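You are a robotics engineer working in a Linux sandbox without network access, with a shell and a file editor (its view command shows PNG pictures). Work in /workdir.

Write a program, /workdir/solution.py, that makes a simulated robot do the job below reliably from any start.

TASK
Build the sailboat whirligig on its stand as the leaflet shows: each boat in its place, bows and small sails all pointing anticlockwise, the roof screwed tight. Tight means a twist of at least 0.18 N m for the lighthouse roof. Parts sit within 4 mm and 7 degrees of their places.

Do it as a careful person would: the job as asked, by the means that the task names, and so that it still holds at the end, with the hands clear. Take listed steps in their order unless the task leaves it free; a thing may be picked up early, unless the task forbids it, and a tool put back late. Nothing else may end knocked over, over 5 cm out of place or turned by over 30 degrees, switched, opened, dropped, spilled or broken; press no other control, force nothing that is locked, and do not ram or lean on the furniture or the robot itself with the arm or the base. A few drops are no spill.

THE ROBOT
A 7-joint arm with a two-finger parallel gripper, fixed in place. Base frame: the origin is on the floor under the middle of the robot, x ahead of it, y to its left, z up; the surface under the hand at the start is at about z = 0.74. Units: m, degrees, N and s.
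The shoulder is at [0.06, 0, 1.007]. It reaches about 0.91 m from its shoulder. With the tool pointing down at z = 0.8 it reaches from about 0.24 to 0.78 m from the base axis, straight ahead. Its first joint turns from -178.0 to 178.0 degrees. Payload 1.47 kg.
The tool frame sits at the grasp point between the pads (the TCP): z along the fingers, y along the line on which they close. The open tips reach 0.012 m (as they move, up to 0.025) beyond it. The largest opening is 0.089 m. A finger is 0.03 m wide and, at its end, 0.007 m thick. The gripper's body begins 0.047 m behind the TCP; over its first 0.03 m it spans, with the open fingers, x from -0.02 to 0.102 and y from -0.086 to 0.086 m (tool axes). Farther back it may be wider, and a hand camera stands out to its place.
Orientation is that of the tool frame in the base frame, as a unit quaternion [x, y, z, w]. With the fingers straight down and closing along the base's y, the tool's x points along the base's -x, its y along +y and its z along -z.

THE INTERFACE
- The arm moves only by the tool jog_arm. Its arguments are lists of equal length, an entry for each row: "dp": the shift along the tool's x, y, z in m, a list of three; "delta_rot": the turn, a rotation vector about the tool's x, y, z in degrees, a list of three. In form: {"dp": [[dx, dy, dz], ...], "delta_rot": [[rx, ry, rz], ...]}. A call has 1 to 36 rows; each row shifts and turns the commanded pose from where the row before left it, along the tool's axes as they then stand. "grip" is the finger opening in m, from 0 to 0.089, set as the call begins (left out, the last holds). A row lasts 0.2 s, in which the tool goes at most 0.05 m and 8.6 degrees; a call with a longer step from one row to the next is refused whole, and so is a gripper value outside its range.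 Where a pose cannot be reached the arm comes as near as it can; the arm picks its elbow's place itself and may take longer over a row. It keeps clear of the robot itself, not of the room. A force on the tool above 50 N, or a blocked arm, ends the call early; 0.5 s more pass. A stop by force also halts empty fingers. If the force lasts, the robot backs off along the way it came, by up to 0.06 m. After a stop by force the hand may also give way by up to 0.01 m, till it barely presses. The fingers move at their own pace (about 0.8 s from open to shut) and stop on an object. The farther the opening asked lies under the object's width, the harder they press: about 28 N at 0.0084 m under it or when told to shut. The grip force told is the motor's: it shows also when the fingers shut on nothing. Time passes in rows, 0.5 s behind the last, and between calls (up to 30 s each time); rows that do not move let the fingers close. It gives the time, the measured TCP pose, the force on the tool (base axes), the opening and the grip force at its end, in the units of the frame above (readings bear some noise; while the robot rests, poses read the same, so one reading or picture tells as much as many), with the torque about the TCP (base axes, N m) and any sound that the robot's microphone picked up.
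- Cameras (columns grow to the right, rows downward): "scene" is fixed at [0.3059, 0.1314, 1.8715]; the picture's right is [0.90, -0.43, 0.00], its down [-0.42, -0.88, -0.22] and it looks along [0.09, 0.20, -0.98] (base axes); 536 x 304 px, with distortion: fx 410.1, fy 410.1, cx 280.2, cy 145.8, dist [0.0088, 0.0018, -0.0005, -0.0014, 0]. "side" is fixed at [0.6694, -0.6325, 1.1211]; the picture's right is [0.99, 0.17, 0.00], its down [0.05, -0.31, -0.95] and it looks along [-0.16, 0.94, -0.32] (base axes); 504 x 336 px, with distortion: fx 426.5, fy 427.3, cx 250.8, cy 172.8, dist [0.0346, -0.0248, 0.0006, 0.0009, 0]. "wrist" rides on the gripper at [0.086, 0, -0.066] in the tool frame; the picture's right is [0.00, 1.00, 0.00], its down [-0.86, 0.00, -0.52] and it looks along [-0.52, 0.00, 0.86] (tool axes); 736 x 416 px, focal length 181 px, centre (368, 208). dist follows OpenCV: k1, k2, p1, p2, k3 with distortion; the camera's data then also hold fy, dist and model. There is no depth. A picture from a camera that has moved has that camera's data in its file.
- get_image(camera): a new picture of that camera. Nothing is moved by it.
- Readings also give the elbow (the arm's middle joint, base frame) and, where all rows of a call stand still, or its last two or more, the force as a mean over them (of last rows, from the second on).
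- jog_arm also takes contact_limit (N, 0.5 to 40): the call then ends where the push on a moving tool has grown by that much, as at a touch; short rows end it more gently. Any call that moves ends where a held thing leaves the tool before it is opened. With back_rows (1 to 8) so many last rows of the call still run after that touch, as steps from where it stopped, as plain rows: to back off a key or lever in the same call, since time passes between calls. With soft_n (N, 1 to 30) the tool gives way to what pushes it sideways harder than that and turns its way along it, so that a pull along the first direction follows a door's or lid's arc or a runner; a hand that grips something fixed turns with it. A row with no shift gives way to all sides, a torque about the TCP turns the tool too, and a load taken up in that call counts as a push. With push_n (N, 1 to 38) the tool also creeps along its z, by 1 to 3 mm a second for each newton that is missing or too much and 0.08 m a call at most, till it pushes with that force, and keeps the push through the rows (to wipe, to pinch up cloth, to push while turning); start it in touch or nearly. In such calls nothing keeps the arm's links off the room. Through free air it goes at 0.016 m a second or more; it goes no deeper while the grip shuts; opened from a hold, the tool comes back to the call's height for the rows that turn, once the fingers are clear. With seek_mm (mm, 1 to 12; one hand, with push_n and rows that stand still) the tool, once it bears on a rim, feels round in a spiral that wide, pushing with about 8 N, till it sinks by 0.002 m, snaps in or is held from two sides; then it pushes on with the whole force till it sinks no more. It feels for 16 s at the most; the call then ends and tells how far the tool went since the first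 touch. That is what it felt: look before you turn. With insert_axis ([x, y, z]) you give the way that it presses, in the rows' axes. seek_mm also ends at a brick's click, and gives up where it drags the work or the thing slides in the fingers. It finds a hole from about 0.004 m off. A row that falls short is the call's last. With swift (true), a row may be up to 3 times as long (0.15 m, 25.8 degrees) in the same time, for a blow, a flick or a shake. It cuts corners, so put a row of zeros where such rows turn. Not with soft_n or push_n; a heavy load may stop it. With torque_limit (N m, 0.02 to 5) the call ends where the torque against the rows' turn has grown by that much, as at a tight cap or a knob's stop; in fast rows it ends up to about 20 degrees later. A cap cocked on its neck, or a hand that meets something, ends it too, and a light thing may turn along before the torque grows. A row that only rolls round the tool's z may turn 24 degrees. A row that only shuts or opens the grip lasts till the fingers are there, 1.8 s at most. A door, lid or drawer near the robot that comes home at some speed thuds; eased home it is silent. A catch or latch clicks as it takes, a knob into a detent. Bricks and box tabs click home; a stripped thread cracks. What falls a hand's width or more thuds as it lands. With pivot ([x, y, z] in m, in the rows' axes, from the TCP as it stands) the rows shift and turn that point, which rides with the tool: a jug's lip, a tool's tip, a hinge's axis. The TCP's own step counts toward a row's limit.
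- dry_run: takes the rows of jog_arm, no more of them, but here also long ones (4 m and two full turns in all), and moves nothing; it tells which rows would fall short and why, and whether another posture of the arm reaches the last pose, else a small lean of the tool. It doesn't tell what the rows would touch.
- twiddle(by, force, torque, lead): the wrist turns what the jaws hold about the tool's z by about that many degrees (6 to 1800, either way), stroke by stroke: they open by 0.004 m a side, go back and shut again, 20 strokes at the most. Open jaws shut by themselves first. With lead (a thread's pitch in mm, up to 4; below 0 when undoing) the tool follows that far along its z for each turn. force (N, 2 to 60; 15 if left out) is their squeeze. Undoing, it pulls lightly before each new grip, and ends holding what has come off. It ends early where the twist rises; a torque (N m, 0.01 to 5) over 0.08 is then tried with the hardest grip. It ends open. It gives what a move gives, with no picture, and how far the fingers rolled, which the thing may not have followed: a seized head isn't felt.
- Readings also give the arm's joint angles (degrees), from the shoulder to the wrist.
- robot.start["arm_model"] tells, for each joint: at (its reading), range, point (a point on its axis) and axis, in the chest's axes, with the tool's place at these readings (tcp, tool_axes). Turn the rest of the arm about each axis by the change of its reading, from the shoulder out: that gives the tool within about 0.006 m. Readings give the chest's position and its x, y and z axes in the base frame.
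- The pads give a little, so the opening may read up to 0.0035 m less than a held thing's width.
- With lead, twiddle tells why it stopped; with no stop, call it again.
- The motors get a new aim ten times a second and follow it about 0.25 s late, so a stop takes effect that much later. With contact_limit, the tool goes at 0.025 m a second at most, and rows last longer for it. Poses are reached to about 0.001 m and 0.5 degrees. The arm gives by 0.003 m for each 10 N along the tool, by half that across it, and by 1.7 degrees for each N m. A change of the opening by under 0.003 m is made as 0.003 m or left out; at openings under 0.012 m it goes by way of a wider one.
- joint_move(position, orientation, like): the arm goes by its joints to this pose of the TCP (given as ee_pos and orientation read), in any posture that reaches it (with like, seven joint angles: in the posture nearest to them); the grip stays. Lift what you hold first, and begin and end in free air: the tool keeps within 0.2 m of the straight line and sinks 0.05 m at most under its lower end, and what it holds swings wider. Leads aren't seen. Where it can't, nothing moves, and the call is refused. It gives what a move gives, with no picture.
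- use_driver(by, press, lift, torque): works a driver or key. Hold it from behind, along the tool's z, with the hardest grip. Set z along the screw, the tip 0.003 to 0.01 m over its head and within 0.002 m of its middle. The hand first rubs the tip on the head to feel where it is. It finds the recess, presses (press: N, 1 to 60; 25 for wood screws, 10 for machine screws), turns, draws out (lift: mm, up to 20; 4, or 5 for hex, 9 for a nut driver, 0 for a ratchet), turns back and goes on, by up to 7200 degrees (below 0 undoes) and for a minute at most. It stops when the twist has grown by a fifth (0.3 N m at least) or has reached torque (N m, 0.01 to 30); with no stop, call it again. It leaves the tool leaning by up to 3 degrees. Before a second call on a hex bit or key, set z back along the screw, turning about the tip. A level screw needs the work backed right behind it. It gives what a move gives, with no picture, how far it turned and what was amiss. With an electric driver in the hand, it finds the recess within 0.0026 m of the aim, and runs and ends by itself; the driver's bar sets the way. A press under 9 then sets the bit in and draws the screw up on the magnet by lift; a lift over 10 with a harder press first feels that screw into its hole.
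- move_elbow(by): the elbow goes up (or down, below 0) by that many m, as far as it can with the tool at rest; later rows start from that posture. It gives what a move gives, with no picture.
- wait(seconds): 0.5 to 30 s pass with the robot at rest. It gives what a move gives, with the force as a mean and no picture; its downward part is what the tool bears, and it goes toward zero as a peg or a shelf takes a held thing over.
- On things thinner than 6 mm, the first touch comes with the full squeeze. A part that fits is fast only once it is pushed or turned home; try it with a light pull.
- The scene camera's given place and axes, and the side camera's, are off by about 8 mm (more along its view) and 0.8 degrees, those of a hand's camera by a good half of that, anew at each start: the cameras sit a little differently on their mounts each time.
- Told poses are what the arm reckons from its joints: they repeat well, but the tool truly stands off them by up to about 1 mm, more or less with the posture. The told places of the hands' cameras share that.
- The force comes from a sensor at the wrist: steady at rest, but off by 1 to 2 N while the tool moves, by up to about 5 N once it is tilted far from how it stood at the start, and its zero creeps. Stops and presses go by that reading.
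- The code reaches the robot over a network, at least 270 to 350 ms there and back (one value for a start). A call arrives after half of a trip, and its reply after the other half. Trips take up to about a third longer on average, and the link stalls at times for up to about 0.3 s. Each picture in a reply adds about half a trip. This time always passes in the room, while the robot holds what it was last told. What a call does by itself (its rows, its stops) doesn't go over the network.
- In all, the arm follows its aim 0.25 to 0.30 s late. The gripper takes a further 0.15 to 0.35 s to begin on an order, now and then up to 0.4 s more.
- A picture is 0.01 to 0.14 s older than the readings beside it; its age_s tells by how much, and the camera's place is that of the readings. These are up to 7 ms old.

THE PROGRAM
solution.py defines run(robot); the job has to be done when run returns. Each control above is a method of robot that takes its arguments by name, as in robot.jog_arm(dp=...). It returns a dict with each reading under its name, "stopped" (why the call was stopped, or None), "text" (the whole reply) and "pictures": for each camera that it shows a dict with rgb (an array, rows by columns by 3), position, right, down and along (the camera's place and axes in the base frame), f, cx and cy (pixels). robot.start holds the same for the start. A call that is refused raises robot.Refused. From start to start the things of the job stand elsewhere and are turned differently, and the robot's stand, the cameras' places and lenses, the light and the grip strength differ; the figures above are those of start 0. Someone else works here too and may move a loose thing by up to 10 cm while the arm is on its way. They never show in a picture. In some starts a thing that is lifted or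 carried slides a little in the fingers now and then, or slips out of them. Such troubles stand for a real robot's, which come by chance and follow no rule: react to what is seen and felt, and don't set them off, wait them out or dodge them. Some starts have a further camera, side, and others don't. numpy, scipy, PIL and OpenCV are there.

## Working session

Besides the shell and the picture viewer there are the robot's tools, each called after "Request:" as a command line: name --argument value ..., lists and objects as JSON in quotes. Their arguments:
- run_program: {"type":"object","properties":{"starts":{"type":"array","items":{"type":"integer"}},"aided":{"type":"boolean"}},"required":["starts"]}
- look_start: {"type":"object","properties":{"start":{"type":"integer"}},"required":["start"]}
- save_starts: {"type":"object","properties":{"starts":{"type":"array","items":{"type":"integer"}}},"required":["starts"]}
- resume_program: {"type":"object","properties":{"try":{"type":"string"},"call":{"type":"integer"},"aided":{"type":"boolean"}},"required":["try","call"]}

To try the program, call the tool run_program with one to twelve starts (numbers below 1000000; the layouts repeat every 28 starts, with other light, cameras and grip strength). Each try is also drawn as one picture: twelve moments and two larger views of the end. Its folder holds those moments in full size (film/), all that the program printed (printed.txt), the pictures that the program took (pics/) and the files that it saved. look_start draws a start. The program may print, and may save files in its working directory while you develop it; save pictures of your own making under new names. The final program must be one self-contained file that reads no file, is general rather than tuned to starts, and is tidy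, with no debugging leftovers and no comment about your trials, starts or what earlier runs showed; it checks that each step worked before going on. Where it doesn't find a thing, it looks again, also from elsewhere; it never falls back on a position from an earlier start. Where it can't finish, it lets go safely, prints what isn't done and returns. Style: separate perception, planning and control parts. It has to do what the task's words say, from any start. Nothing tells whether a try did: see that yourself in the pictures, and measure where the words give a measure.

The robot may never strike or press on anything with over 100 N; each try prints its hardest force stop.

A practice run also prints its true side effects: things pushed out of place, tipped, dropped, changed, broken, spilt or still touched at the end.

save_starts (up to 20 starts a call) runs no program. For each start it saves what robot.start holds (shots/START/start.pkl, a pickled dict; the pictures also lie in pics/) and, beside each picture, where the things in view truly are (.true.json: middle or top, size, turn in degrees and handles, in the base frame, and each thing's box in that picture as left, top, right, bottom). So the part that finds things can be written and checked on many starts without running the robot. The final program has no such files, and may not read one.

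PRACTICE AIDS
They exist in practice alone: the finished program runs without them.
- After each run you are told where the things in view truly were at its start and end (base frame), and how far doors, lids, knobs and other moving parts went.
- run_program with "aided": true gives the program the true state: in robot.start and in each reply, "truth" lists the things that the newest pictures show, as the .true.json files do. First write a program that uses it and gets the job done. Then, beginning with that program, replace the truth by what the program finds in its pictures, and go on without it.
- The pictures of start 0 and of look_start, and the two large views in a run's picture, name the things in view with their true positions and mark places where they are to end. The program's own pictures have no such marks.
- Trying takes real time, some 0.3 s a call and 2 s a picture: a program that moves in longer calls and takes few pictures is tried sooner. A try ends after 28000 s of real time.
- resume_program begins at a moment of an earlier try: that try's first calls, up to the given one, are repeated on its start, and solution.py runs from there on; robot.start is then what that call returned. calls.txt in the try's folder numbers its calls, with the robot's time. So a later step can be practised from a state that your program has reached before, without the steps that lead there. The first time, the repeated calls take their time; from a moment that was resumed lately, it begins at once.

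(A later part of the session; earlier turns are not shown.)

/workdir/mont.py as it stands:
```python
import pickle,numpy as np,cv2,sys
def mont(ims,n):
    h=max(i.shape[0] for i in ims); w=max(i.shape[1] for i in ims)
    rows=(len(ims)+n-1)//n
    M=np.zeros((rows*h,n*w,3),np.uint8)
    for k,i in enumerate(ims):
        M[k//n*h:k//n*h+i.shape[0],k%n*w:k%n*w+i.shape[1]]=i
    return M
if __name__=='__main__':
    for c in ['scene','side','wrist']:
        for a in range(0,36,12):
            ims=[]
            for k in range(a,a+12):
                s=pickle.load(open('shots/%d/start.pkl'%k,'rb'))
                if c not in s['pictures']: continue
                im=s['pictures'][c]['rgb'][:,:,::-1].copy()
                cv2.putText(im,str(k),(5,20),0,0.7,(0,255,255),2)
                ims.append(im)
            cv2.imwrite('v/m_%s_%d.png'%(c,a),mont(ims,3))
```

```bash
cd /workdir; cat src/30_find.py
```

```text
def colour_match(body, views, others=()):
    """How much more of its colour the views show within a body's outline than round it."""
    sums, others = np.zeros(4), [other for other in others if other is not body]
    for view in views:
        free, likeness = view.free_of(others), view.likeness(body.kind.colour)
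        inside, near, wide = (view.silhouette(body.shape, body.pose_in(view), grow) & free for grow in (0, 2, 5))
        sums += likeness[inside].sum(), inside.sum(), likeness[wide & ~near].sum(), (wide & ~near).sum()
    return sums[0] / max(sums[1], 30) - 0.6 * sums[2] / max(sums[3], 30)


def evidence(body, views, others=()):
    """How well edges and colour bear a body out: about 0.7 where it is, 0.3 where it isn't."""
    return (support(body, views, others) + colour_match(body, views, others)) / 2


def nearest_views(views, body, count=3):
    """The views that show most of a body's edges from closest by."""
    def merit(view):
        return len(view.edges_of(body)[0]) / np.linalg.norm(view.pose[:3, 3] - body.middle) ** 2
    return sorted(views, key=merit, reverse=True)[:count]


class Map:
    """A square of the table seen from above, pieced together from several views."""

    def __init__(self, views, others, centre, half_side, cell=3 * MM):
        steps = np.arange(-half_side, half_side, cell)
        self.places = np.stack(np.meshgrid(centre[0] + steps, centre[1] + steps), -1)
        self.cell, self.views = cell, []
        for view in views:
            weight = view.free_of(others) * view.steepness ** 5 / (view.pose[2, 3] - TABLE_Z) ** 2
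            self.views.append((view, np.float32(weight[..., None])))

    def blend(self, height, layers_of):
        """Lays image layers onto the plane at a height; the last layer tells what was seen at all."""
        plane = shift(*self.places[0, 0], TABLE_Z + height) @ np.diag([self.cell, self.cell, 1, 1])
        total = 0.0
        for view, weight in self.views:
            lens = np.array([[view.focal, 0, view.centre[0]], [0, view.focal, view.centre[1]], [0, 0, 1]])
            homography = lens @ (inverse(view.pose) @ plane)[:3, [0, 1, 3]]
            total = total + cv2.warpPerspective(np.dstack([layers_of(view) * weight, weight]), homography,
                                                self.places.shape[:2], flags=cv2.WARP_INVERSE_MAP + cv2.INTER_LINEAR)
        return total / (total[..., -1:] + 1e-3)

    def colours(self, height, *names):
        return self.blend(height, lambda view: np.dstack([view.likeness(name) for name in names]))

    def within(self, points):
        """Which cells lie within the convex outline of some points."""
        cells = ((points[:, :2] - self.places[0, 0]) / self.cell).round().astype(np.int32)
        return cv2.fillConvexPoly(np.zeros(self.places.shape[:2], np.uint8), cv2.convexHull(cells), 1)

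    def stamp(self, solids, pose, half_side):
        """Which cells of a square round the origin the solids cover, seen from above."""
        half = int(half_side / self.cell)
        covered = np.zeros((2 * half + 1,) * 2, np.uint8)
        for corners in solids:
            cells = half + apply(pose, corners)[:, :2] / self.cell
            cv2.fillConvexPoly(covered, cv2.convexHull((8 * cells).round().astype(np.int32)), 1, shift=3)
        return covered

    def matches(self, colour, height, template, yaws, count):
        """The best poses for a template, which gives for a yaw the cells within and round a thing."""
        own, table, _ = cv2.split(self.colours(height, colour, "table"))
        best, best_yaw = np.full(own.shape, -1.0), np.zeros(own.shape)
        for yaw in yaws:
            score = sum(cv2.filter2D(layer, -1, np.float32(cells / cells.sum()), borderType=cv2.BORDER_CONSTANT)
                        for layer, cells in zip((own, 0.7 * (table - own)), template(yaw)))
            best_yaw[score > best], best = yaw, np.maximum(score, best)
        for _ in range(count):
            index = np.unravel_index(best.argmax(), best.shape)
            if best[index] > 0.75:
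                yield best[index], upright(*self.places[index], TABLE_Z, best_yaw[index])
            best[np.linalg.norm(self.places - self.places[index], axis=2) < 0.02] = -1

    def likely_poses(self, kind):
        """Where a thing may stand upright."""
        centred = shift(*-kind.shape.middle[:2])
        base = max(kind.shape.corners, key=lambda corners: np.ptp(corners[:, :2], axis=0).prod())

        def template(yaw):
            inside = self.stamp(kind.shape.corners, turn("z", yaw) @ centred, kind.shape.extent + 0.02)
            away = cv2.distanceTransform(1 - inside, cv2.DIST_L2, 3) * self.cell
            return inside, (away > 3.5 * MM) & (away < 13 * MM)

        yaws = np.arange(0, max(kind.symmetry, 1), np.clip(0.6 / kind.shape.extent, 4, 15))
        height = base[:, 2].max() * (0.3 if kind.colour == "black" else 0.7)   # black tops shine
        for score, place in self.matches(kind.colour, height, template, yaws, 4):
            for yaw in (0, 180) if kind.symmetry == 360 else (0,):
                yield score, place @ turn("z", yaw) @ centred

    def patches(self, kind, allowed, count=5):
        """The middles of the largest patches of a kind's colour, at whatever height they show best."""
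        heights = np.array([0.005, 0.025, 0.055, 0.09])
        blur = min(kind.shape.extent / 2, 0.018) / self.cell
        layers = np.array([cv2.GaussianBlur(self.colours(height, kind.colour)[..., 0] * allowed, (0, 0), blur)
                           for height in heights])
        for _ in range(count):
            level, *index = np.unravel_index(layers.argmax(), layers.shape)
            place = self.places[tuple(index)]
            if layers.max() > 0.08:
                yield np.r_[place, TABLE_Z + heights[level]]
            layers[:, np.linalg.norm(self.places - place, axis=2) < 0.06] = 0

    def leaflet_poses(self):
        """Where the leaflet may stand: a strip of print with the table before and beside it."""
        def strip(yaw, x0, x1, y0, y1):
            return self.stamp([np.array(list(product((x0, x1), (y0, y1), [0]))) * MM], turn("z", yaw), 0.27)

        def template(yaw):
            sides = strip(yaw, -30, 30, 225, 255) + strip(yaw, -30, 30, -255, -225)
            return strip(yaw, -8, 60, -215, 215), strip(yaw, -32, -14, -215, 215) + 3 * sides

        return self.matches("print", 0.0, template, np.arange(-90, 120, 3), 5)


def table_grey(views):
    """The colour that the views show most often before the robot: that of the table."""
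    layers = Map(views, [], (0.5, 0.05), 0.45, 6 * MM).blend(0, lambda view: view.image)
    colours = np.log(layers[layers[..., 3] > 0.9, :3] + 1)
    grey = np.median(colours, axis=0)
    for _ in range(10):
        weights = np.exp(-0.5 * (((colours - grey).mean(1) / 0.2) ** 2 + ((colours - grey).std(1) / 0.03) ** 2))
        grey = weights @ colours / weights.sum()
    return np.exp(grey).astype(np.float32)


def best_fit(body, starts, views, others=(), play=ON_TABLE, reaches=(4, 3, 2, 1.5), merit=support):
    """Fits a body from several starting poses and leaves it at the best; gives its merit there."""
    best = -1.0, body.pose
    for start in starts:
        body.pose = start
        fit([body], views, others, play, reaches)
        best = max(best, (merit(body, views, others), body.pose), key=itemgetter(0))
    body.pose = best[1]
    return best[0]


def ring_round(pose, distance):
    return [shift(*(turn("z", angle) @ shift(distance))[:3, 3]) @ pose for angle in range(0, 360, 60)]


def search(kind, views, others, centre, half_side):
    """Looks for a thing on the table round a point; gives the best match, or None."""
    area = Map(views, others, centre, half_side, np.clip(kind.shape.extent / 30, 3 * MM, 6 * MM))
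    best = 0.0, None
    for score, pose in area.leaflet_poses() if kind is LEAFLET else area.likely_poses(kind):
        body = Body(kind, pose)
        close = nearest_views(views, body)
        edges = best_fit(body, [pose], close, others, reaches=(6, 4, 3, 2, 1.5))
        if edges < 0.55 and kind.symmetry == 0:
            edges = best_fit(body, [body.pose] + ring_round(pose, 9 * MM), close, others)
        merit = score + 2 * edges + colour_match(body, close, others)
        if merit > max(best[0], 2.3):
            best = merit, body
    return best[1]


def outline_poses(kind, point, views, others, starts, may_tip):
    """Moves poses near a point until the part keeps within the patches of its colour; the best first."""
    random = np.random.default_rng(0)
    spots = [0.92 * (random.choice(kind.shape.skin, 60) - kind.shape.middle)]
    fields = [[view.colour_distance(kind.colour, others) for view in views]]
    for colour, mark in kind.marks:
        spots.append([mark - kind.shape.middle])
        fields.append([0.15 * np.minimum(view.colour_distance(colour, others), 6) for view in views])
    blocks = [other.shape.solids[0] @ inverse(other.pose) for other in others if other.kind is RACK]

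    def score(rotations, middles):
        offsets = [np.einsum("nij,kj->nki", rotations.as_matrix(), points) for points in spots]
        middles = middles + np.maximum(TABLE_Z + MM - middles[:, 2] - offsets[0][..., 2].min(1), 0)[:, None] * UP
        outside = [view.sample(view.project(middles[:, None] + points), field).mean(1)
                   for points, row in zip(offsets, fields) for view, field in zip(views, row)]
        sunk = [np.maximum(-((middles[:, None] + offsets[0]) @ planes[:, :3].T + planes[:, 3]).max(2), 0).mean(1)
                for planes in blocks]
        return sum(outside) / len(views) + 500 * sum(sunk) + 8 * middles[:, 2], middles

    rotations = Rotation.from_matrix([start[:3, :3] for start in starts])
    costs, middles = score(rotations, np.tile(point, (len(starts), 1)))
    for spread in np.geomspace(1, 0.05, 200):
        steps = random.normal(0, spread, (len(costs), 6)) * (random.random((len(costs), 6)) < 0.5)
        turned = Rotation.from_rotvec(0.3 * steps[:, :3] * (may_tip, may_tip, 1)) * rotations
        trial, moved = score(turned, middles + 0.02 * steps[:, 3:])
        better = trial < costs
        costs[better], middles[better], rotations[better] = trial[better], moved[better], turned[better]
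    poses = []
    for index in np.argsort(costs):
        pose = make_pose(rotations[index].as_matrix(), middles[index]) @ shift(*-kind.shape.middle)
        if all(has_moved(nearest_twin(kind, pose, other), other, 5 * MM, 10) for other in poses):
            poses.append(pose)
            yield pose


def lying_part(kind, point, views, others, last_seen=None):
    """The part in the pose, however tumbled, that best explains what is seen near a point."""
    def refined(pose):
        body = Body(kind, pose)
        fit([body], views, others, TUMBLED, (8, 6, 4, 3, 2, 1.5))
        body.pose = min(twins(kind, body.pose, 1), key=lambda twin: abs(twin[2, 1]))
        sunk = max(TABLE_Z - 2 * MM - kind.shape.bottom(body.pose), 0)
        return evidence(body, views, others) + 0.02 * body.pose[2, 2] - 20 * sunk, body

    sides = [turn("x", angle) for angle in (0, 180, 90, -90)] + [turn("y", angle) for angle in (90, -90)]
    groups = [[turn("z", yaw) @ side for yaw in range(0, 360, 12)] for side in sides]
    starts = list(islice(outline_poses(kind, point, views, others, sum(groups, []), True), 12))
    for group in groups:
        starts += islice(outline_poses(kind, point, views, others, group, False), 3)
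    if last_seen is not None:
        starts.append(last_seen)
    merit, body = max(map(refined, starts), key=itemgetter(0))

    steps = [shift(*step) for step in 6 * MM * np.vstack([np.eye(3), -np.eye(3)])]
    turns = sides + [turn("y", angle) for angle in (15, -15, 180)]
    changes = steps + [about(kind.shape.middle, change) for change in turns]
    changes += [about(kind.shape.middle, turn("z", 180)) @ shift(x * MM) for x in range(-9, 10, 3)]
    before = -1.0
    while merit > before + 0.02:
        before = merit
        poses = [body.pose @ change for change in changes]
        poses += [about(body.middle, turn("z", yaw)) @ body.pose for yaw in range(30, 360, 30)]
        merit, body = max((merit, body), *map(refined, poses), key=itemgetter(0))
    if tilt_of(body.pose) < 4 and body.pose[2, 3] < TABLE_Z + 4 * MM:
        best_fit(body, [upright(*body.pose[:2, 3], TABLE_Z, heading(body.pose))], views, others)
    return body


class Scene:
    """What is known to be where."""

    WORKSPACE = (0.45, 0.05), 0.8
    REACH = 0.85        # no part can be taken up from farther out
    HOME = 3.5 * MM     # a part that is seen no higher above its seat has gone home
    SEARCH_ORDER = [STAND, TEAL_ARM, *HULLS, RACK, WHITE_ARM, LEAFLET, BRASS_DISC, GALLERY, WHITE_TOWER,
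                    ROOF, LANTERN, BLACK_TOWER]

    def __init__(self):
        self.bodies = []
        self.held_as_seen = None
        self.last_seen = {}
        self.table = self.ground = np.zeros((0, 2), np.float32)
        self.clutter = np.zeros((0, 3))

    def the(self, kind):
        return next((body for body in self.bodies if body.kind is kind), None)

    def at(self, joint):
        return next((body for body in self.bodies if body.joint is joint), None)

    def riders(self, base):
        """All that a thing bears."""
        borne = [body for body in self.bodies if body.joint and body.joint.base is base.kind]
        return borne + [rider for body in borne for rider in self.riders(body)]

    def foundation(self, body):
        """The thing on the table that bears a body, or else the body itself."""
        return self.foundation(self.the(body.joint.base)) if body.joint else body

    def spare_sails(self):
        return [body for body in self.bodies if body.kind is SAIL and body.joint not in SAIL_JOINTS]

    @property
    def held(self):
        return next((body for body in self.bodies if body.held), None)

    def without(self, *bodies):
        return [body for body in self.bodies if body not in bodies]

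    def seat(self, joint):
        return self.the(joint.base).pose @ joint.offset

    def seats(self, joint):
        """All poses in which a part sits rightly at a joint; the rack takes a sail either way round."""
        seat = self.seat(joint)
        return [seat, seat @ turn("z", 180)] if joint.base is RACK else twins(joint.kind, seat)

    def missing(self):
        lacking = [kind for kind in self.SEARCH_ORDER if not self.the(kind)]
        return lacking + [SAIL] * (len(HULLS) - sum(body.kind is SAIL for body in self.bodies))

    def take_stock(self, views):
        """Looks for everything that isn't known yet."""
        for kind in self.missing():
            body = self.seated_part(kind, views) if kind is SAIL else search(kind, views, self.bodies, *self.WORKSPACE)
            if body:
                self.bodies.append(body)

    def seated_part(self, kind, views):
        """A part of a kind that is seen at a joint which isn't known to be taken, or None."""
        for joint in RACK_JOINTS + LEAFLET_JOINTS:
            base = self.the(joint.base)
            if joint.kind is kind and base and not self.at(joint) and (base.joint or not base.kind.grips):
                seats = self.seats(joint)[:2 if joint.base is RACK else 1]
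                probes = [Body(kind, seat) for seat in seats]
                close = nearest_views(views, probes[0], 4)
                for probe in probes:
                    fit([probe], close, self.bodies, ON_SEAT)
                merits = [evidence(probe, close, self.bodies) for probe in probes]
                if max(merits) > 0.42:
                    return Body(kind, seats[np.argmax(merits)], joint=joint)
        return None

    def calibrate(self, close, wide):
        """Finds how the camera sits, from close views all round the stand; tells whether they agree."""
        camera, stand, places = close[0].camera, self.the(STAND), []
        for view in close:
            starts = [stand.pose] + ring_round(stand.pose, 9 * MM)
            best_fit(stand, starts, [view], self.bodies, reaches=(6, 4, 3, 2, 1.5))
            places.append(stand.pose[:3, 3])
        stand.pose = upright(*np.mean(places, axis=0))
        camera.error[3:] += np.mean([(stand.pose[:3, 3] - place) @ view.pose[:3, :3]
                                     for view, place in zip(close, places)], axis=0)
        camera.correction = twist(camera.error)
        fit([stand], close, self.bodies, calibrate=True)
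        for body in self.without(stand, *self.spare_sails()):
            self.sight(body, nearest_views(close + wide, body, 4))
        self.bodies = self.without(*self.spare_sails())
        self.take_stock(close + wide)
        near = [body for body in self.without(*self.spare_sails())
                if gap(body.pose, stand.pose) < 0.4 and body.kind not in (LEAFLET, RACK)]
        fit(near, close, self.bodies, reaches=(3, 2, 1.5, 1.5), calibrate=True)
        return min(support(stand, [view], self.bodies) for view in close) > 0.5

    def map_table(self, views):
        """Finds the table's outline, and what lies on it that is no part of the kit.

        The floor may look like the table. So only the ground between the things found counts as safe.
        """
        footprints = np.vstack([body.skin for body in self.without(self.the(LEAFLET))])[:, :2]
        self.ground = cv2.convexHull(footprints.astype(np.float32))[:, 0]
        area = Map(views, self.bodies, *self.WORKSPACE, 5 * MM)
        grey, printed, seen = cv2.split(area.colours(0.0, "table", "print"))
        known = sum(area.within(apply(body.pose, np.vstack(body.shape.corners))) for body in self.bodies)
        bare = cv2.morphologyEx(np.uint8((grey > 0.6) & (printed < 0.5)), cv2.MORPH_OPEN, np.ones((5, 5)))
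        labels = cv2.connectedComponents(bare)[1]
        top = labels == np.bincount(labels[labels > 0]).argmax()
        self.table = cv2.convexHull(area.places[top].astype(np.float32))[:, 0]
        odd = (grey < 0.5) & (seen > 0.9) & (cv2.dilate(known, np.ones((9, 9))) == 0)
        odd = cv2.morphologyEx(np.uint8(odd), cv2.MORPH_OPEN, np.ones((5, 5)))[::2, ::2] > 0
        self.clutter = np.array([(x, y, TABLE_Z + z) for x, y in area.places[::2, ::2][odd]
                                 if inland(self.table, (x, y)) > 0.03 and radius((x, y)) > 0.35
                                 for z in (0.02, 0.05, 0.08)]).reshape(-1, 3)

    def sight(self, body, views):
        """Finds a thing again near where it was, with all that it bears; tells whether it did."""
        if body.joint:
            self.sight(self.foundation(body), views)
            return self.sight_closely(body, views) is not None
        if self.riders(body) or body.kind is STAND:
            return self.sight_together([body] + self.riders(body), views)
        others = self.without(body)
        again = Body(body.kind, body.pose)
        fit([again], views, others, reaches=(6, 4, 3, 2, 1.5))
        found = [again, not body.tumbled and search(body.kind, views, others, body.middle, 0.13 + body.shape.extent)]
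        merit, best = max(((evidence(match, views, others) + 0.03 * (match is again), match)
                           for match in found if match), key=itemgetter(0))
        if merit > 0.45:
            body.pose = nearest_twin(best.kind, best.pose, body.pose)
        return merit > 0.45

    def sight_together(self, parts, views):
        """Finds things again that move as one with the first of them."""
        shape, before, others = Shape(), parts[0].pose, self.without(*parts)
        for part in parts:
            shape.join(part.shape, inverse(before) @ part.pose)
        whole = Body(Kind("group", shape, parts[0].kind.colour), before)
        turns = any(part.kind.symmetry for part in parts)

        def starts():
            yield [before]
            yield ([whole.pose] + ring_round(before, 5 * MM) + ring_round(before, 11 * MM)
                   + [before @ turn("z", yaw) for yaw in (-4, 4, -8, 8, -12, 12) if turns])
            moved = search(parts[0].kind, views, others, parts[0].middle, 0.13 + parts[0].shape.extent)
            place = nearest_twin(moved.kind, moved.pose, before) if moved else before
            yield [whole.pose] + [place @ turn("z", yaw) for yaw in range(-42, 45, 6) if turns or yaw == 0]

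        for poses, enough in zip(starts(), (0.75, 0.6, 0.45)):
            if best_fit(whole, poses, views, others, (0, 0, 5 * turns, 8, 8, 0)) > enough:
                for part in parts:
                    part.pose = whole.pose @ inverse(before) @ part.pose
                return True
        return False

    def sight_closely(self, body, views):
        """Where exactly one part of a group is, or None. The group itself is left rigid."""
        probe, others = Body(body.kind, body.pose), self.without(body)
        starts, play = [body.pose], (0, 0, 0) + ON_SEAT[3:]
        if body.kind.symmetry:
            starts += [body.pose @ turn("z", yaw) for yaw in (-2, 2)]
            starts, play = starts + ring_round(body.pose, 2.5 * MM) + ring_round(body.pose, 5 * MM), ON_SEAT
        best_fit(probe, starts, views, others, play, (3, 2, 1.5, 1.5),
                 lambda *fitted: evidence(*fitted) - 7 * gap(probe.pose, body.pose))
        return probe.pose if support(probe, views, others) > 0.42 else None

    def sight_seat(self, joint, views):
        """Where exactly a part is to sit, or None if what bears it isn't seen."""
        base = self.the(joint.base)
        self.sight(self.foundation(base), views)
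        pose = self.sight_closely(base, views)
        return None if pose is None else pose @ joint.offset

    def sight_mounted(self, body, views):
        """How far above its seat a mounted part is seen to be, or None if it isn't seen there."""
        probe, others = Body(body.kind, body.pose), self.without(body)
        for rises in ((0, -5, 5, 10, 15), np.arange(20, body.joint.depth / MM + 10, 5)):
            best_fit(probe, [shift(z=rise * MM) @ body.pose for rise in rises], views, others, (1, 1, 2, 0.4, 0.4, 3))
            if evidence(probe, views, others) > 0.4:
                return probe.pose[2, 3] - body.pose[2, 3]
        return None

    def seize(self, body, view, hold):
        """Notes that the jaws have shut on a part, which centres it and squares it between them."""
        pose = inverse(view.tool) @ body.pose
        pinched = apply(hold, (0, 0, 0))
        meant = turn("y", rotation_between(inverse(pose), hold)[1]) @ inverse(hold)
        body.pose = shift(*(apply(pose, pinched) - apply(meant, pinched)) * (1, 0, 1)) @ meant
        body.held, body.joint = True, None
        merit, self.held_as_seen = self.pose_in_hand([body.pose], view, IN_HAND)
        return merit > 0.4

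    def pose_in_hand(self, starts, view, play):
        """The support and the pose of the held part, from the best of several starting poses."""
        probe = Body(self.held.kind, starts[0], held=True)
        return best_fit(probe, starts, [view], self.without(self.held), play, (3, 2, 1.5, 1.5)), probe.pose

    def follow_held(self, view):
        """Notes how the held part has moved between the pads.

        One view tells little about depth. So only the change since the jaws shut is trusted, and it
        is put down to a slide toward the tips unless another motion explains the picture far better.
        """
        body, before = self.held, self.held_as_seen
        merit, pose = self.pose_in_hand([before], view, SLIDING)
        if merit < 0.8 or has_moved(before, pose, 1.5 * MM, 2):
            starts = [shift(z=z * MM) @ before for z in (0, 4, 8, 12, -5)]
            slid = self.pose_in_hand(starts, view, SLIDING)
            starts = [shift(x * MM) @ about((0, 0, 0.015), turn("y", angle)) @ start
                      for x, angle, start in product((0, -4, 4), (0, -10, 10), starts)]
            pushed = self.pose_in_hand(starts, view, IN_HAND)
            merit, pose = max((merit + 0.18, pose), (slid[0] + 0.12, slid[1]), pushed, key=itemgetter(0))
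        if has_moved(before, pose, 1.5 * MM, 2):
            body.pose, self.held_as_seen = pose @ inverse(before) @ body.pose, pose

    def sight_held(self, view):
        """Finds the held part's place between the pads closely; tells whether it is seen there."""
        body = self.held
        edge_on = body.kind is SAIL and abs(body.pose[1, 1]) > 0.7
        if not edge_on:
            self.follow_held(view)
        fit([body], [view], self.bodies, (0, 0, 0, 1 if edge_on else 3, 1, 0), reaches=(3, 2, 1.5))
        return max(support(probe, [view], self.without(body))
                   for probe in (body, Body(body.kind, self.held_as_seen, held=True))) > 0.4

    def slide_held(self, distance):
        """Notes that the held part has slid toward its foot."""
        self.held.pose, self.held_as_seen = (pose @ shift(z=-distance) for pose in (self.held.pose, self.held_as_seen))

    def forget(self, body, tool=None):
        """Notes that a part is no longer where it was; one that was held was lost at the tool."""
        self.last_seen[body.kind] = tool @ body.pose if body.held else body.pose
        self.bodies = self.without(body, *self.riders(body))

    def review(self, views):
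        """Checks on all that is known, and forgets the parts that aren't where they were."""
        for body in sorted(self.without(self.the(LEAFLET)), key=lambda body: body.joint is not None):
            close = nearest_views(views, body, 4)
            if not body.joint:
                if not self.sight(body, close) and body.kind.grips:
                    self.forget(body)
            elif body.joint not in ROD_JOINTS and body in self.bodies:
                height = self.sight_mounted(body, close)
                if height is None:
                    self.forget(body)
                elif height > self.HOME:
                    body.checked = False

    def leads(self, kind, views):
        """Points over the table near which a missing part may be, the likeliest first."""
        for body in (self.seated_part(kind, views), search(kind, views, self.bodies, *self.WORKSPACE)):
            if body and self.may_lie(body):
                yield body.middle
        area = Map(views, self.bodies, *self.WORKSPACE, 5 * MM)
        allowed = area.within(self.table) * (radius(area.places.T).T < self.REACH)
        if kind in self.last_seen:
            away = np.linalg.norm(area.places - apply(self.last_seen[kind], kind.shape.middle)[:2], axis=2)
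            allowed = allowed * (ramp(away, 0.6, 0.1) + 0.6) / 1.6
        yield from area.patches(kind, np.float32(allowed))

    def may_lie(self, body):
        """Whether a part is within reach, and the table or a known thing is there to bear it."""
        gaps = [other.shape.distance(other.pose, body.skin) for other in self.bodies]
        gaps.append(body.skin[:, 2].min() - TABLE_Z)
        return inland(self.table, body.middle) > -0.02 and radius(body.middle) < self.REACH and min(gaps) < 0.01

    def make_out(self, kind, point, views):
        """Finds out from close views how a part near a point sits or lies; gives the evidence and the part."""
        self.sight(self.the(STAND), views)
        found = [self.seated_part(kind, views), lying_part(kind, point, views, self.bodies, self.last_seen.get(kind))]
        return max(((evidence(body, views, self.bodies) + 0.1 * bool(body.joint), body)
                    for body in found if body and self.may_lie(body)), key=itemgetter(0), default=(0.0, None))

    def add(self, body):
        """Notes a part that has been found again; what lies there is no clutter."""
        self.bodies.append(body)
        self.clutter = self.clutter[cdist(self.clutter[:, :2], body.skin[:, :2]).min(1) > 0.025]


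def twins(kind, pose, step=15):
    """The poses in which a thing looks the same."""
    return [pose @ turn("z", yaw) for yaw in range(0, 360, kind.symmetry or step)]


def lookalikes(body):
    """The poses in which a body looks the same and has the same side up."""
    return twins(body.kind, body.pose) if abs(body.pose[2, 2]) > 0.999 else [body.pose]


def nearest_twin(kind, pose, model):
    relative = pose[:3, :3].T @ model[:3, :3]
    yaw = np.degrees(np.arctan2(relative[1, 0] - relative[0, 1], relative[0, 0] + relative[1, 1]))
    return pose @ turn("z", kind.symmetry * round(yaw / kind.symmetry) if kind.symmetry else yaw)
```

```bash
cd /workdir; ls runs/041_start1010 | head; ls runs/041_start1010/pics | wc -l; sed -n 195,250p runs/041_start1010/calls.txt | cut -c1-220; cat rec.py lg.py dv.py mkstate.py | head -230
```

```text
calls.txt
film
film.png
pics
printed.txt
solution.py
642
195 522.9 s jog_arm
196 526.5 s jog_arm
197 526.9 s get_image
198 528.5 s jog_arm
199 532.0 s jog_arm
200 532.4 s get_image
201 534.4 s jog_arm
202 535.8 s jog_arm
203 537.7 s jog_arm
204 538.1 s get_image
205 539.9 s jog_arm
206 543.3 s jog_arm
207 543.7 s get_image
208 545.7 s jog_arm
209 547.1 s jog_arm
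210 549.1 s jog_arm
211 549.4 s get_image
212 551.3 s jog_arm
213 554.8 s jog_arm
214 555.2 s get_image
215 557.3 s jog_arm
216 558.8 s jog_arm
217 560.8 s jog_arm
218 561.1 s get_image
219 563.0 s jog_arm
220 566.5 s jog_arm
221 567.0 s get_image
222 569.1 s jog_arm
223 571.1 s wait
224 573.0 s jog_arm
225 576.9 s jog_arm
226 578.0 s jog_arm
227 579.4 s joint_move
228 581.2 s jog_arm
229 585.4 s jog_arm
230 585.9 s get_image
231 589.8 s jog_arm
232 590.2 s get_image
233 594.2 s jog_arm
234 594.6 s get_image
235 598.6 s jog_arm
236 599.0 s get_image
237 603.0 s jog_arm
238 603.4 s get_image
239 606.8 s jog_arm
240 608.2 s move_elbow
241 608.5 s get_image
242 613.4 s jog_arm
243 613.7 s get_image
244 618.5 s jog_arm
245 619.0 s get_image
246 623.7 s jog_arm
247 624.1 s get_image
248 628.9 s jog_arm
249 629.3 s get_image
250 634.0 s jog_arm


# ---- development recorder
import pickle as _pk, time as _time, traceback as _tb
np.set_printoptions(suppress=True, precision=3, linewidth=200)
_JOINTS = [None] + RACK_JOINTS + LEAFLET_JOINTS; _OUT = open('trace.txt', 'w'); _TRUE = {}
_LOG = []; _B = []; _N = [0, 0.0]; _LAST = {}
def _snap():
    s = _B[0].scene
    return dict(bodies=[(b.kind.name, b.pose.copy(), b.held, _JOINTS.index(b.joint)) for b in s.bodies], error=_B[0].arm.camera.error.copy(), grey=_B[0].arm.camera.grey.copy(), table=s.table, ground=s.ground, clutter=s.clutter, seen=s.held_as_seen)
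def _say(*a): _print('%4d %6.1f' % tuple(_N), *a, file=_OUT, flush=True)
import builtins; _print = builtins.print
def _tell(*a): _say(*a); _print('%4d' % _N[0], *a)
def _truth(T):
    for t in T or ():
        c = np.array(t['centre']); n = t['name']
        if 'sail' in n: continue
        if n in _TRUE and np.linalg.norm(c - _TRUE[n][0]) > 0.004 and not any(n.split()[0] == k.split()[0] and n.split()[-1] == k.split()[-1] for k in _TRUE[n][2] | _HANDLED): _tell('MOVED', n, _TRUE[n][0], c, _TRUE[n][1], t['yaw'], t['tilt'])
        _TRUE[n] = c, t['yaw'], set()
    h = _B[0].scene.held
    if h:
        p = apply(_B[0].arm.tool @ h.pose, h.shape.middle); near = min(T or [], key=lambda t: np.linalg.norm(t['centre'] - p), default=None)
        if near and np.linalg.norm(near['centre'] - p) < 0.05: _say('   true held', near['name'], ((near['centre'] - p) @ _B[0].arm.tool[:3, :3] / MM).round(1), near['tilt'])
_HANDLED = set()
class _Robot:
    def __init__(s, r): s._r = r; s.start = r.start; s.Refused = r.Refused
    def __getattr__(s, n):
        def call(**kw):
            if _B[0].scene.held: _HANDLED.add(_B[0].scene.held.kind.name)
            rep = getattr(s._r, n)(**kw); _N[0] += 1; _N[1] = rep.get('time_s', _N[1])
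            if n == 'get_image':
                _truth(rep.get('truth'))
                _LOG.append(dict(call=_N[0], opening=_B[0].arm.opening, stack=[f.name for f in _tb.extract_stack() if f.name[0] != '_' and f.name not in ('call', 'look', 'wrapped', 'run', '<module>')][-4:], truth=rep.get('truth'), pic={k: v for k, v in rep['pictures'][kw['camera']].items() if k != 'rgb'}, **_snap()))
            else:
                _LAST.update(rep)
                st = rep.get('stopped')
                if st and 'as much as was asked' not in st and n != 'twiddle': _tell('STOP', n, st)
                if n != 'jog_arm' or (st and 'as much as was asked' not in st): _say('  .', n, st, np.round(rep['joint angles']).astype(int), rep['gripper_width'], rep['ee_pos'])
                extra = [l for l in rep['text'].split('\n') if l.split(':')[0] not in ('time_s', 'ee_pos', 'orientation', 'force', 'ft_torque', 'gripper_width', 'grasp_force', 'joint angles', 'elbow', 'chest position', 'chest axes', 'fingers rolled', 'strokes') and not l.startswith(('stopped', 'mean force', 'joints allow', 'stops so far', 'hardest press'))]
                if extra and n != 'move_elbow': _say('  !', extra)
            return rep
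        return call
def _trace(cls, name, after):
    f = getattr(cls, name)
    def wrapped(self, *a, **k):
        before = {b: b.pose for b in _B[0].scene.bodies}
        r = f(self, *a, **k); after(self, a, r, before); return r
    setattr(cls, name, wrapped)
def _d(p, q): return '%s %s' % (((q - p)[:3, 3] / MM).round(1), np.degrees(Rotation.from_matrix(q[:3, :3] @ p[:3, :3].T).as_rotvec()).round(1))
_trace(Scene, 'sight', lambda s, a, r, B: len(a[1]) == 1 and _say(' sight', a[0].kind.name, r, _d(B[a[0]], a[0].pose), '%.2f %.2f' % (support(a[0], a[1], s.bodies), colour_match(a[0], a[1], s.bodies))))
def _close(s, a, r, B):
    _say(' closely', a[0].kind.name, None if r is None else _d(a[0].pose, r) + ' %.2f' % support(Body(a[0].kind, r), a[1], s.without(a[0])))
_trace(Scene, 'sight_closely', _close)
_trace(Scene, 'sight_mounted', lambda s, a, r, B: _say(' mounted', a[0].kind.name, r if r is None else round(r / MM, 1), 'yaw %.1f' % heading(s.the(STAND).pose)))
_trace(Scene, 'seize', lambda s, a, r, B: _say(' seize', a[0].kind.name, r, 'off', _d(inverse(a[2]), inverse(a[1].tool) @ B[a[0]]), 'bias', _d(a[0].pose, s.held_as_seen), 'w', _B[0].arm.opening, 'tilt %.0f' % (180 - tilt_of(a[1].tool)), np.round(_B[0].arm.angles).astype(int)))
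def _held(s, a, r, B):
    m, p = s.pose_in_hand([s.held_as_seen], a[0], IN_HAND); (_tell if has_moved(B[s.held], s.held.pose, 1.5 * MM, 1.5) else _say)(' held', r, _d(B[s.held], s.held.pose), 'free', _d(s.held_as_seen, p), '%.2f' % m, np.round(_B[0].arm.angles).astype(int))
_trace(Scene, 'sight_held', _held)
_trace(Planner, 'in_the_way', lambda s, a, r, B: _say('in the way', [k.kind.name for k in r], 'yaw', heading(s.scene.the(STAND).pose)))
_trace(Builder, 'get_bearings', lambda s, a, r, B: _say('cal', np.degrees(s.arm.camera.error[:3]), s.arm.camera.error[3:] / MM, [k.name for k in s.scene.missing()]))
_trace(Builder, 'set_down', lambda s, a, r, B: _say('set down'))
def _made(s, a, r, B):
    m, r = r
    T = [t for e in _LOG[-4:] for t in e['truth'] or () if all(w in t['name'].split() for w in a[0].name.split())]
    t = min(T[::-1], key=lambda t: round(np.linalg.norm(t['centre'] - (r.middle if r else a[1])), 2), default=None)
    _say('made out', a[0].name, 'lead', a[1], '%.2f' % m, r and ('joint' if r.joint else '', r.middle, round(tilt_of(r.pose))), 'true', t and (t['centre'], t['tilt']))
_trace(Scene, 'make_out', _made)
_trace(Planner, 'dragging', lambda s, a, r, B: _tell('drag', a[0].kind.name, a[0].middle, round(tilt_of(a[0].pose)), r and (r[0][:3, 3], round(180 - tilt_of(r[0])), r[1])))
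_trace(Arm, 'drag', lambda s, a, r, B: _say('dragged F', _LAST['force'], s.tool[:3, 3]))
_fe = Arm.feel; _TAPS = []
def _feel(self, *a, **k):
    r = _fe(self, *a, **k); _TAPS.append(self.tool[2, 3]); return r
Arm.feel = _feel
_wd = Arm.work_down
def _work_down(self, height):
    _TAPS.clear(); _wd(self, height); _say(' down taps', len(_TAPS), ((np.array(_TAPS) - height) / MM).round(1), 'F', _LAST['force'])
Arm.work_down = _work_down
def print(*a, **k): _print(*a, **k) if k else _tell(*a)
_lg = Builder.let_go
def _let_go(self, pose, joint=None):
    _say(' let go', _d(pose, self.arm.tool @ self.scene.held.pose) if self.scene.held.kind.symmetry == 360 else (((self.arm.tool @ self.scene.held.pose) - pose)[:3, 3] / MM).round(1), 'F', _LAST['force']); _lg(self, pose, joint)
Builder.let_go = _let_go
_init = Builder.__init__
def _init2(self, robot): _B.append(self); _init(self, robot)
Builder.__init__ = _init2
_run = run
def run(robot):
    t0 = _time.time()
    try: _run(_Robot(robot))
    except Exception: _say(_tb.format_exc()); _print(_tb.format_exc()[-120:])
    _LOG.append(dict(call=_N[0], **_snap())); _pk.dump(_LOG, open('log.pkl', 'wb')); _say('END cpu %.0f real %.0f' % (_time.process_time(), _time.time() - t0))
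_trace(Scene, 'slide_held', lambda s, a, r, B: (_tell if abs(a[0]) > 2 * MM else _say)(' gauge %.1f' % (a[0] / MM)))
from dv import *
import json,sys,os
from PIL import Image
ALL={k.name:k for k in Scene.SEARCH_ORDER+[SAIL]}
LJ=[None]+RACK_JOINTS+LEAFLET_JOINTS
def rundir(r): return sorted(glob.glob('/workdir/runs/%s*'%r))[-1] if not os.path.isdir('/workdir/runs/'+r) else '/workdir/runs/'+r
class Run:
    def __init__(s,r):
        s.d=rundir(r);s.L=pickle.load(open(s.d+'/log.pkl','rb'));s.k=int(s.d.split('start')[1].split('_')[0]);s.E={e['call']:e for e in s.L if 'pic' in e}
    def scene(s,e):
        S=Scene();S.table=e['table'];S.ground=e.get('ground',e['table']);S.clutter=e['clutter'];S.held_as_seen=e['seen']
        for n,p,h,m in e['bodies']:
            S.bodies.append(Body(ALL[n],p,h,LJ[m]))
        return S
    def after(s,c): return s.scene(next(e for e in s.L if e['call']>c or 'pic' not in e))
    def before(s,c): return s.scene(s.E[c])
    def cam(s,e=None):
        e=e or s.L[-1];c=HandCamera();c.error=e['error'].copy();c.correction=twist(c.error);c.grey=e['grey'];return c
    def view(s,c,cam=None):
        e=s.E[c];p=dict(e['pic']);p['rgb']=np.array(Image.open(sorted(glob.glob(s.d+'/pics/*_wrist.png'),key=lambda f:int(f.split('/')[-1].split('_')[0]))[1+list(s.E).index(c)]).convert('RGB'));v=View(p,cam or s.cam(),e['opening']);v.rgb=p['rgb'];return v
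    def ls(s):
        for c,e in s.E.items(): print(c,'/'.join(e['stack']),[n for n,p,h,m in e['bodies'] if h])
import glob,pickle,cv2,numpy as np
for f in sorted(glob.glob('/workdir/src/*.py')): exec(compile(open(f).read(),f,'exec'))
from mont import mont
def load(run): return pickle.load(open(glob.glob('/workdir/runs/%s*/log.pkl'%run)[0],'rb'))
def mkviews(L,cam): 
    V=[]
    for p in L:
        v=View(p,cam,p['reading']['gripper_width']);v.rgb=p['rgb'];v.tag=p['tag'];V.append(v)
    return V
def overlay(v,bodies,others=(),z=4,size=None,pad=12):
    E=[v.edges_of(b,list(bodies)+list(others)) for b in bodies];px=np.vstack([e[1] for e in E])
    if len(px)==0: return np.zeros((50,50,3),np.uint8)
    lo=np.maximum(px.min(0)-pad,0).astype(int);hi=np.minimum(px.max(0)+pad,v.size).astype(int)
    if size: z=size/max(hi-lo)
    im=cv2.resize(np.ascontiguousarray(v.rgb[lo[1]:hi[1],lo[0]:hi[0],::-1]),None,fx=z,fy=z,interpolation=cv2.INTER_CUBIC)
    for p in px: cv2.circle(im,tuple(np.round(((p-lo+0.5)*z-0.5)*4).astype(int)),4,(255,0,255),-1,cv2.LINE_AA,2)
    return im
def label(im,t): 
    im=np.ascontiguousarray(im);cv2.putText(im,t,(3,14),0,0.5,(0,0,0),3);cv2.putText(im,t,(3,14),0,0.5,(0,255,255),1);return im
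np.set_printoptions(suppress=True,precision=4,linewidth=200)
def rectify(v,T,x0,x1,y0,y1,res=0.15,grid=10):
    X,Y=np.meshgrid(np.arange(x0,x1,res),np.arange(y1,y0,-res));P=apply(T,np.stack([X,Y,0*X],-1)*MM)
    px=v.project(P).astype(np.float32);im=cv2.remap(np.ascontiguousarray(v.rgb[:,:,::-1]),px[...,0],px[...,1],cv2.INTER_CUBIC)
    for x in range(int(np.ceil(x0/grid))*grid,int(x1),grid):
        for y in range(int(np.ceil(y0/grid))*grid,int(y1),grid): cv2.drawMarker(im,(int(round((x-x0)/res)),int(round((y1-y)/res))),(0,0,255) if x and y else (255,0,0),0,7,1)
    return im
# writes exp/state.py: the scene of a run at a call, for resumed experiments
import sys,pickle,base64
from lg import *
R=Run(sys.argv[1]);c=int(sys.argv[2])
e=next(e for e in R.L if e['call']>c or 'pic' not in e)
st=pickle.load(open('/workdir/shots/%d/start.pkl'%(R.k%28),'rb'))
d=dict(bodies=[(n,p.tolist(),h,m) for n,p,h,m in e['bodies']],error=e['error'].tolist(),grey=e['grey'].tolist(),table=e['table'].tolist(),ground=e.get('ground',e['table']).tolist(),clutter=e['clutter'].round(3).tolist(),seen=None if e['seen'] is None else e['seen'].tolist(),
  start={k:st[k] for k in ('arm_model','chest axes','chest position')})
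open('exp/state.py','w').write('''
_STATE = %r
def _restore(robot, call=%d):
    for k, v in _STATE['start'].items(): robot.start.setdefault(k, v)
    b = Builder(robot); s = b.scene; K = {k.name: k for k in Scene.SEARCH_ORDER + [SAIL]}; _N[0] = call
    s.bodies = [Body(K[n], np.array(p), h, _JOINTS[m], _JOINTS[m] in LEAFLET_JOINTS) for n, p, h, m in _STATE['bodies']]
    s.table, s.ground, s.clutter = np.float32(_STATE['table']), np.float32(_STATE['ground']), np.array(_STATE['clutter']).reshape(-1, 3)
    s.held_as_seen = None if _STATE['seen'] is None else np.array(_STATE['seen'])
    c = b.arm.camera; c.error = np.array(_STATE['error']); c.correction = twist(c.error); c.grey = np.float32(_STATE['grey'])
    b.calibrated = True; b.roof_tight = bool(s.at(ROD_JOINTS[-1])) and s.at(ROD_JOINTS[-1]).pose[2, 3] < s.seat(ROD_JOINTS[-1])[2, 3] - 2 * MM
    return b
'''%(d,c))
```

```bash
cd /workdir; cat src/10_models.py
```

```text
# ======================================================================================
# Models of the kit and of the hand (dimensions in millimetres)
# ======================================================================================

class Shape:
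    """A rigid thing: the edges a camera sees, convex solids, and points on its surface.

    underside is a shape with further edges, which count only for a camera that isn't well above.
    """

    def __init__(self, underside=None):
        self.underside = underside
        self.points = np.zeros((0, 3))
        self.tangents = np.zeros((0, 3))
        self.weights = np.zeros(0)
        self.cones = []
        self.solids = []
        self.corners = []

    def _add(self, points, tangents, weight):
        self.points = np.vstack([self.points, points * MM])
        self.tangents = np.vstack([self.tangents, tangents])
        self.weights = np.append(self.weights, np.full(len(points), weight))

    def line(self, corners, weight=1.0, spacing=3.0):
        corners = np.array(corners, float)
        for start, end in zip(corners, corners[1:]):
            count = max(1, round(np.linalg.norm(end - start) / spacing))
            along = (np.arange(count)[:, None] + 1.0) / (count + 1)
            self._add(start + along * (end - start), np.tile(unit(end - start), (count, 1)), weight)
        return self

    def loop(self, outline, z, weight=1.0, spacing=3.0):
        return self.line([(x, y, z) for x, y in outline + outline[:1]], weight, spacing)

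    def ring(self, r, z, x=0.0, weight=1.0):
        angle = np.linspace(0, 2 * np.pi, int(np.clip(2 * r, 16, 80)), endpoint=False)
        cos, sin, zero = np.cos(angle), np.sin(angle), 0 * angle
        self._add(np.c_[x + r * cos, r * sin, z + zero], np.c_[-sin, cos, zero], weight)
        return self

    def solid(self, corners):
        corners = np.array(corners, float) * MM
        planes = np.unique(ConvexHull(corners).equations.round(7), axis=0)
        self.solids.append(planes)
        self.corners.append(corners)
        return self

    def prism(self, outline, bottom, top):
        return self.solid([(x, y, z) for x, y in outline for z in (bottom, top)])

    def cone(self, r0, z0, r1, z1, x=0.0, weight=1.0):
        """A truncated cone; its outline in a picture depends on where the camera is."""
        self.cones.append((np.array([x, 0, z0]) * MM, np.array([r0, r1, z1 - z0]) * MM, weight))
        angle = np.linspace(0, 2 * np.pi, 24 if r0 > 6 else 8, endpoint=False)
        return self.solid([(x + r * np.cos(a), r * np.sin(a), z)
                           for r, z in ((r0, z0), (r1, z1)) for a in angle])

    def join(self, other, pose):
        """Adds another shape, which stands upright at a pose."""
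        self._add(apply(pose, other.points) / MM, other.tangents @ pose[:3, :3].T, other.weights)
        self.cones += [(apply(pose, foot), sizes, weight) for foot, sizes, weight in other.cones]
        self.solids += [planes @ inverse(pose) for planes in other.solids]
        self.corners += [apply(pose, corners) for corners in other.corners]

    @cached_property
    def boxes(self):
        """The low and the high corner of a box round each solid."""
        return np.array([(corners.min(0), corners.max(0)) for corners in self.corners])

    @cached_property
    def middle(self):
        return (self.boxes[:, 0].min(0) + self.boxes[:, 1].max(0)) / 2

    @cached_property
    def extent(self):
        return np.linalg.norm(np.vstack(self.corners) - self.middle, axis=1).max()

    @cached_property
    def skin(self):
        """Points on the surface, some millimetres apart."""
        points, spacing = list(self.corners), max(5 * MM, self.extent / 20)
        for planes, (low, high) in zip(self.solids, self.boxes):
            counts = np.ceil((high - low) / spacing).astype(int) + 1
            grid = np.stack(np.meshgrid(*map(np.linspace, low, high, counts)), -1).reshape(-1, 3)
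            depth = (grid @ planes[:, :3].T + planes[:, 3]).max(1)
            points.append(grid[(depth < 0.3 * MM) & (depth > -0.8 * spacing)])
        return np.vstack(points)

    def bottom(self, pose):
        """The height of the shape's lowest point at a pose."""
        return apply(pose, np.vstack(self.corners))[:, 2].min()

    def distance(self, pose, points, far=0.04):
        """About how far the nearest of the points lies from the shape at a pose; far at most."""
        local = apply(inverse(pose), points)
        local = local[np.linalg.norm(local - self.middle, axis=1) < self.extent + far]
        return min((local @ planes[:, :3].T + planes[:, 3]).max(1).min(initial=far) for planes in self.solids)

    def edges_from(self, eye):
        """Edge points, their directions and weights, for a camera at eye (own frame)."""
        found = [(self.points, self.tangents, self.weights)]
        if self.underside and eye[2] < 0.04:
            found.append(self.underside.edges_from(eye))
        for foot, (r0, r1, height), weight in self.cones:
            x, y, z = eye - foot
            cosine = (r0 + (r1 - r0) * z / height) / max(np.hypot(x, y), 1e-6)
            if abs(cosine) > 0.97:
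                continue
            count = int(np.clip(height / (3 * MM), 2, 24))
            along = (np.arange(count)[:, None] + 0.5) / count
            for side in (-1, 1):
                angle = np.arctan2(y, x) + side * np.arccos(cosine)
                out = np.array([np.cos(angle), np.sin(angle), 0.0])
                low, high = foot + r0 * out, foot + r1 * out + height * UP
                found.append((low + along * (high - low), np.tile(unit(high - low), (count, 1)),
                              np.full(count, weight)))
        return [np.concatenate(column) for column in zip(*found)]

    def hides(self, points, eye, margin):
        """Which points (own frame) lie behind this shape, grown by margin, seen from eye."""
        hidden = np.zeros(len(points), bool)
        if np.all(np.linalg.norm(np.cross(unit(points - eye), self.middle - eye), axis=1)
                  > self.extent + margin):
            return hidden
        for planes in self.solids:
            outside = points @ planes[:, :3].T + planes[:, 3] - margin
            rate = (eye - points) @ planes[:, :3].T
            crossing = -outside / np.where(np.abs(rate) < 1e-12, 1e-12, rate)
            enter = np.where(rate < 0, crossing, 0.0).max(1)
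            leave = np.where(rate >= 0, crossing, 1.0).min(1)
            hidden |= np.maximum(enter, 0.0) < np.minimum(leave, 1.0)
        return hidden


def rectangle(x0, x1, half_width):
    return [(x0, -half_width), (x1, -half_width), (x1, half_width), (x0, half_width)]


HULL_OUTLINE = [(-45, -12.5), (-21, -18), (15, -18), (44, -12), (67.5, 0),
                (44, 12), (15, 18), (-21, 18), (-45, 12.5)]
SAIL_PANELS = [([(-11.7, 0), (11.7, 0), (11.7, 14), (-11.7, 14)], 2.5),    # tab
               ([(-16, 14), (16, 14), (16, 22), (-16, 22)], 2.5),          # shoulder
               ([(-3.5, 22), (3.5, 22), (3.5, 128), (-3.5, 128)], 2.5),    # mast
               ([(-60, 24), (-3.5, 22), (-3.5, 114.5)], 2.0),              # mainsail
               ([(3.5, 22), (36, 24), (3.5, 92.5)], 2.0),                  # small sail
               ([(-3.5, 116), (-3.5, 127), (-22.5, 121.5)], 1.5)]          # flag
SLOT_PLACES = (-105, -35, 35, 105)
RACK_TOP = TABLE_Z + 20 * MM
SAIL_SLIDE = 0.04       # how far a sail can slide between the pads and still be held (m)


def drilled_cone(foot, top, height):
    shape = Shape(Shape().ring(foot, 0, weight=0.7).ring(4.5, 0, weight=2)).cone(foot, 0, top, height)
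    return shape.ring(top, height).ring(4.5, height, weight=2).ring(foot, 0, weight=0.3)


def roof_shape():
    shape = Shape(Shape().ring(20, 0, weight=0.7)).cone(20, 0, 20, 10).cone(20, 10, 3, 28).cone(5, 32, 2.5, 39)
    return shape.ring(20, 10).ring(20, 0, weight=0.3).ring(2.5, 39).ring(5, 32, weight=0.5)


def stand_shape():
    shape = Shape().cone(65, 0, 65, 12, weight=0.3).cone(20, 12, 20, 40, weight=0.3)
    shape.cone(4, 40, 4, 186).ring(3, 188, weight=2)
    return shape.ring(65, 12, weight=0.5).ring(20, 40)


def arm_shape(notch_on_top):
    shape = Shape(Shape())
    bottom, top = (0, 9) if notch_on_top else (9, 18)
    for end in (-1, 1):
        shape.prism(rectangle(14.5 * end, 140 * end, 14), 0, 18)
        shape.underside.line([(14.5 * end, -14, 0), (140 * end, -14, 0), (140 * end, 14, 0),
                              (14.5 * end, 14, 0)], spacing=4)
        shape.underside.line([(-14.5, 14 * end, bottom), (14.5, 14 * end, bottom)])
        shape.line([(14.5 * end, -14, 18), (140 * end, -14, 18), (140 * end, 14, 18),
                    (14.5 * end, 14, 18)], spacing=4)
        shape.cone(4, 18, 4, 33, x=122 * end).ring(4, 33, x=122 * end)
        if notch_on_top:
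            shape.line([(14.5 * end, -14, 18), (14.5 * end, 14, 18)], weight=0.5)
        shape.line([(-14.5, 14 * end, top), (14.5, 14 * end, top)])
    return shape.prism(rectangle(-14.5, 14.5, 14), bottom, top).ring(4.5, top, weight=2)


def hull_shape():
    underside = Shape().loop(rectangle(-14.5, 14.5, 18), 0)     # the groove, the keel line and the white stripe
    for z in (0, 5, 10):
        underside.loop(HULL_OUTLINE, z, weight=0.6)
    shape = Shape(underside).prism(HULL_OUTLINE, 0, 24).loop(HULL_OUTLINE, 24, weight=0.6)
    return shape.ring(5, 24, weight=2).loop(rectangle(13.8, 38.2, 3.2), 24, weight=2, spacing=2)


def sail_shape():
    shape = Shape()
    for outline, half_thickness in SAIL_PANELS:
        shape.solid([(x, y, z) for x, z in outline for y in (-half_thickness, half_thickness)])
        for y in (-half_thickness, half_thickness):
            shape.line([(x, y, z) for x, z in outline + outline[:1]], spacing=4)
        for x, z in outline:
            shape.line([(x, -half_thickness, z), (x, half_thickness, z)], spacing=1.2)
    return shape


def rack_shape():
    shape = Shape().prism(rectangle(-130, 130, 30), 0, 20).loop(rectangle(-130, 130, 30), 20, spacing=5)
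    for x in SLOT_PLACES:
        shape.loop(rectangle(x - 3.1, x + 3.1, 12.2), 20, weight=0.5)
    return shape


def leaflet_shape():
    face = [(0, -210, 2), (0, 210, 2), (150, 210, 265), (150, -210, 265)]
    shape = Shape().solid(face + [(x, y, 0) for x in (0, 190) for y in (-210, 210)])
    return shape.line(face + face[:1], spacing=10)


def fingertip(opening):
    """How far the tips reach beyond the TCP: the fingers ride on a linkage."""
    return -0.0299 + np.sqrt(0.055 ** 2 - (opening / 2 - 0.009) ** 2)


def hand_boxes(opening):
    """The hand as boxes (low and high corner, tool frame); the first two are the tips."""
    half, tip = opening / 2 / MM, fingertip(opening) / MM
    boxes = []
    for x, thick, z0, z1 in ((15, 7, tip - 17, tip), (16, 11, tip - 38, tip - 17),
                             (16, 19, tip - 52, tip - 38), (16, 36, tip - 70, tip - 52)):
        boxes += [((-x, half, z0), (x, half + thick, z1)), ((-x, -half - thick, z0), (x, -half, z1))]
    knuckle = min(half + 56, 87)
    boxes += [((-12, -knuckle, -100), (12, knuckle, tip - 62)),
              ((-28, -54, -75), (28, 54, -47)),
              ((-39, -54, -175), (39, 54, -75)),
              ((-63, -22, -120), (-30, 22, -78)),
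              ((70, -18, -100), (108, 18, -58)),
              ((30, -8, -130), (80, 8, -85)),
              ((-50, -50, -290), (50, 50, -175))]
    return np.array(boxes) * MM


@lru_cache(maxsize=None)
def hand_shape(opening_mm):
    """The fingers and the palm, which hide things from the hand camera."""
    shape = Shape()
    for low, high in hand_boxes(opening_mm * MM)[:10]:
        shape.solid(list(product(*zip(low / MM, high / MM))))
    return shape
```

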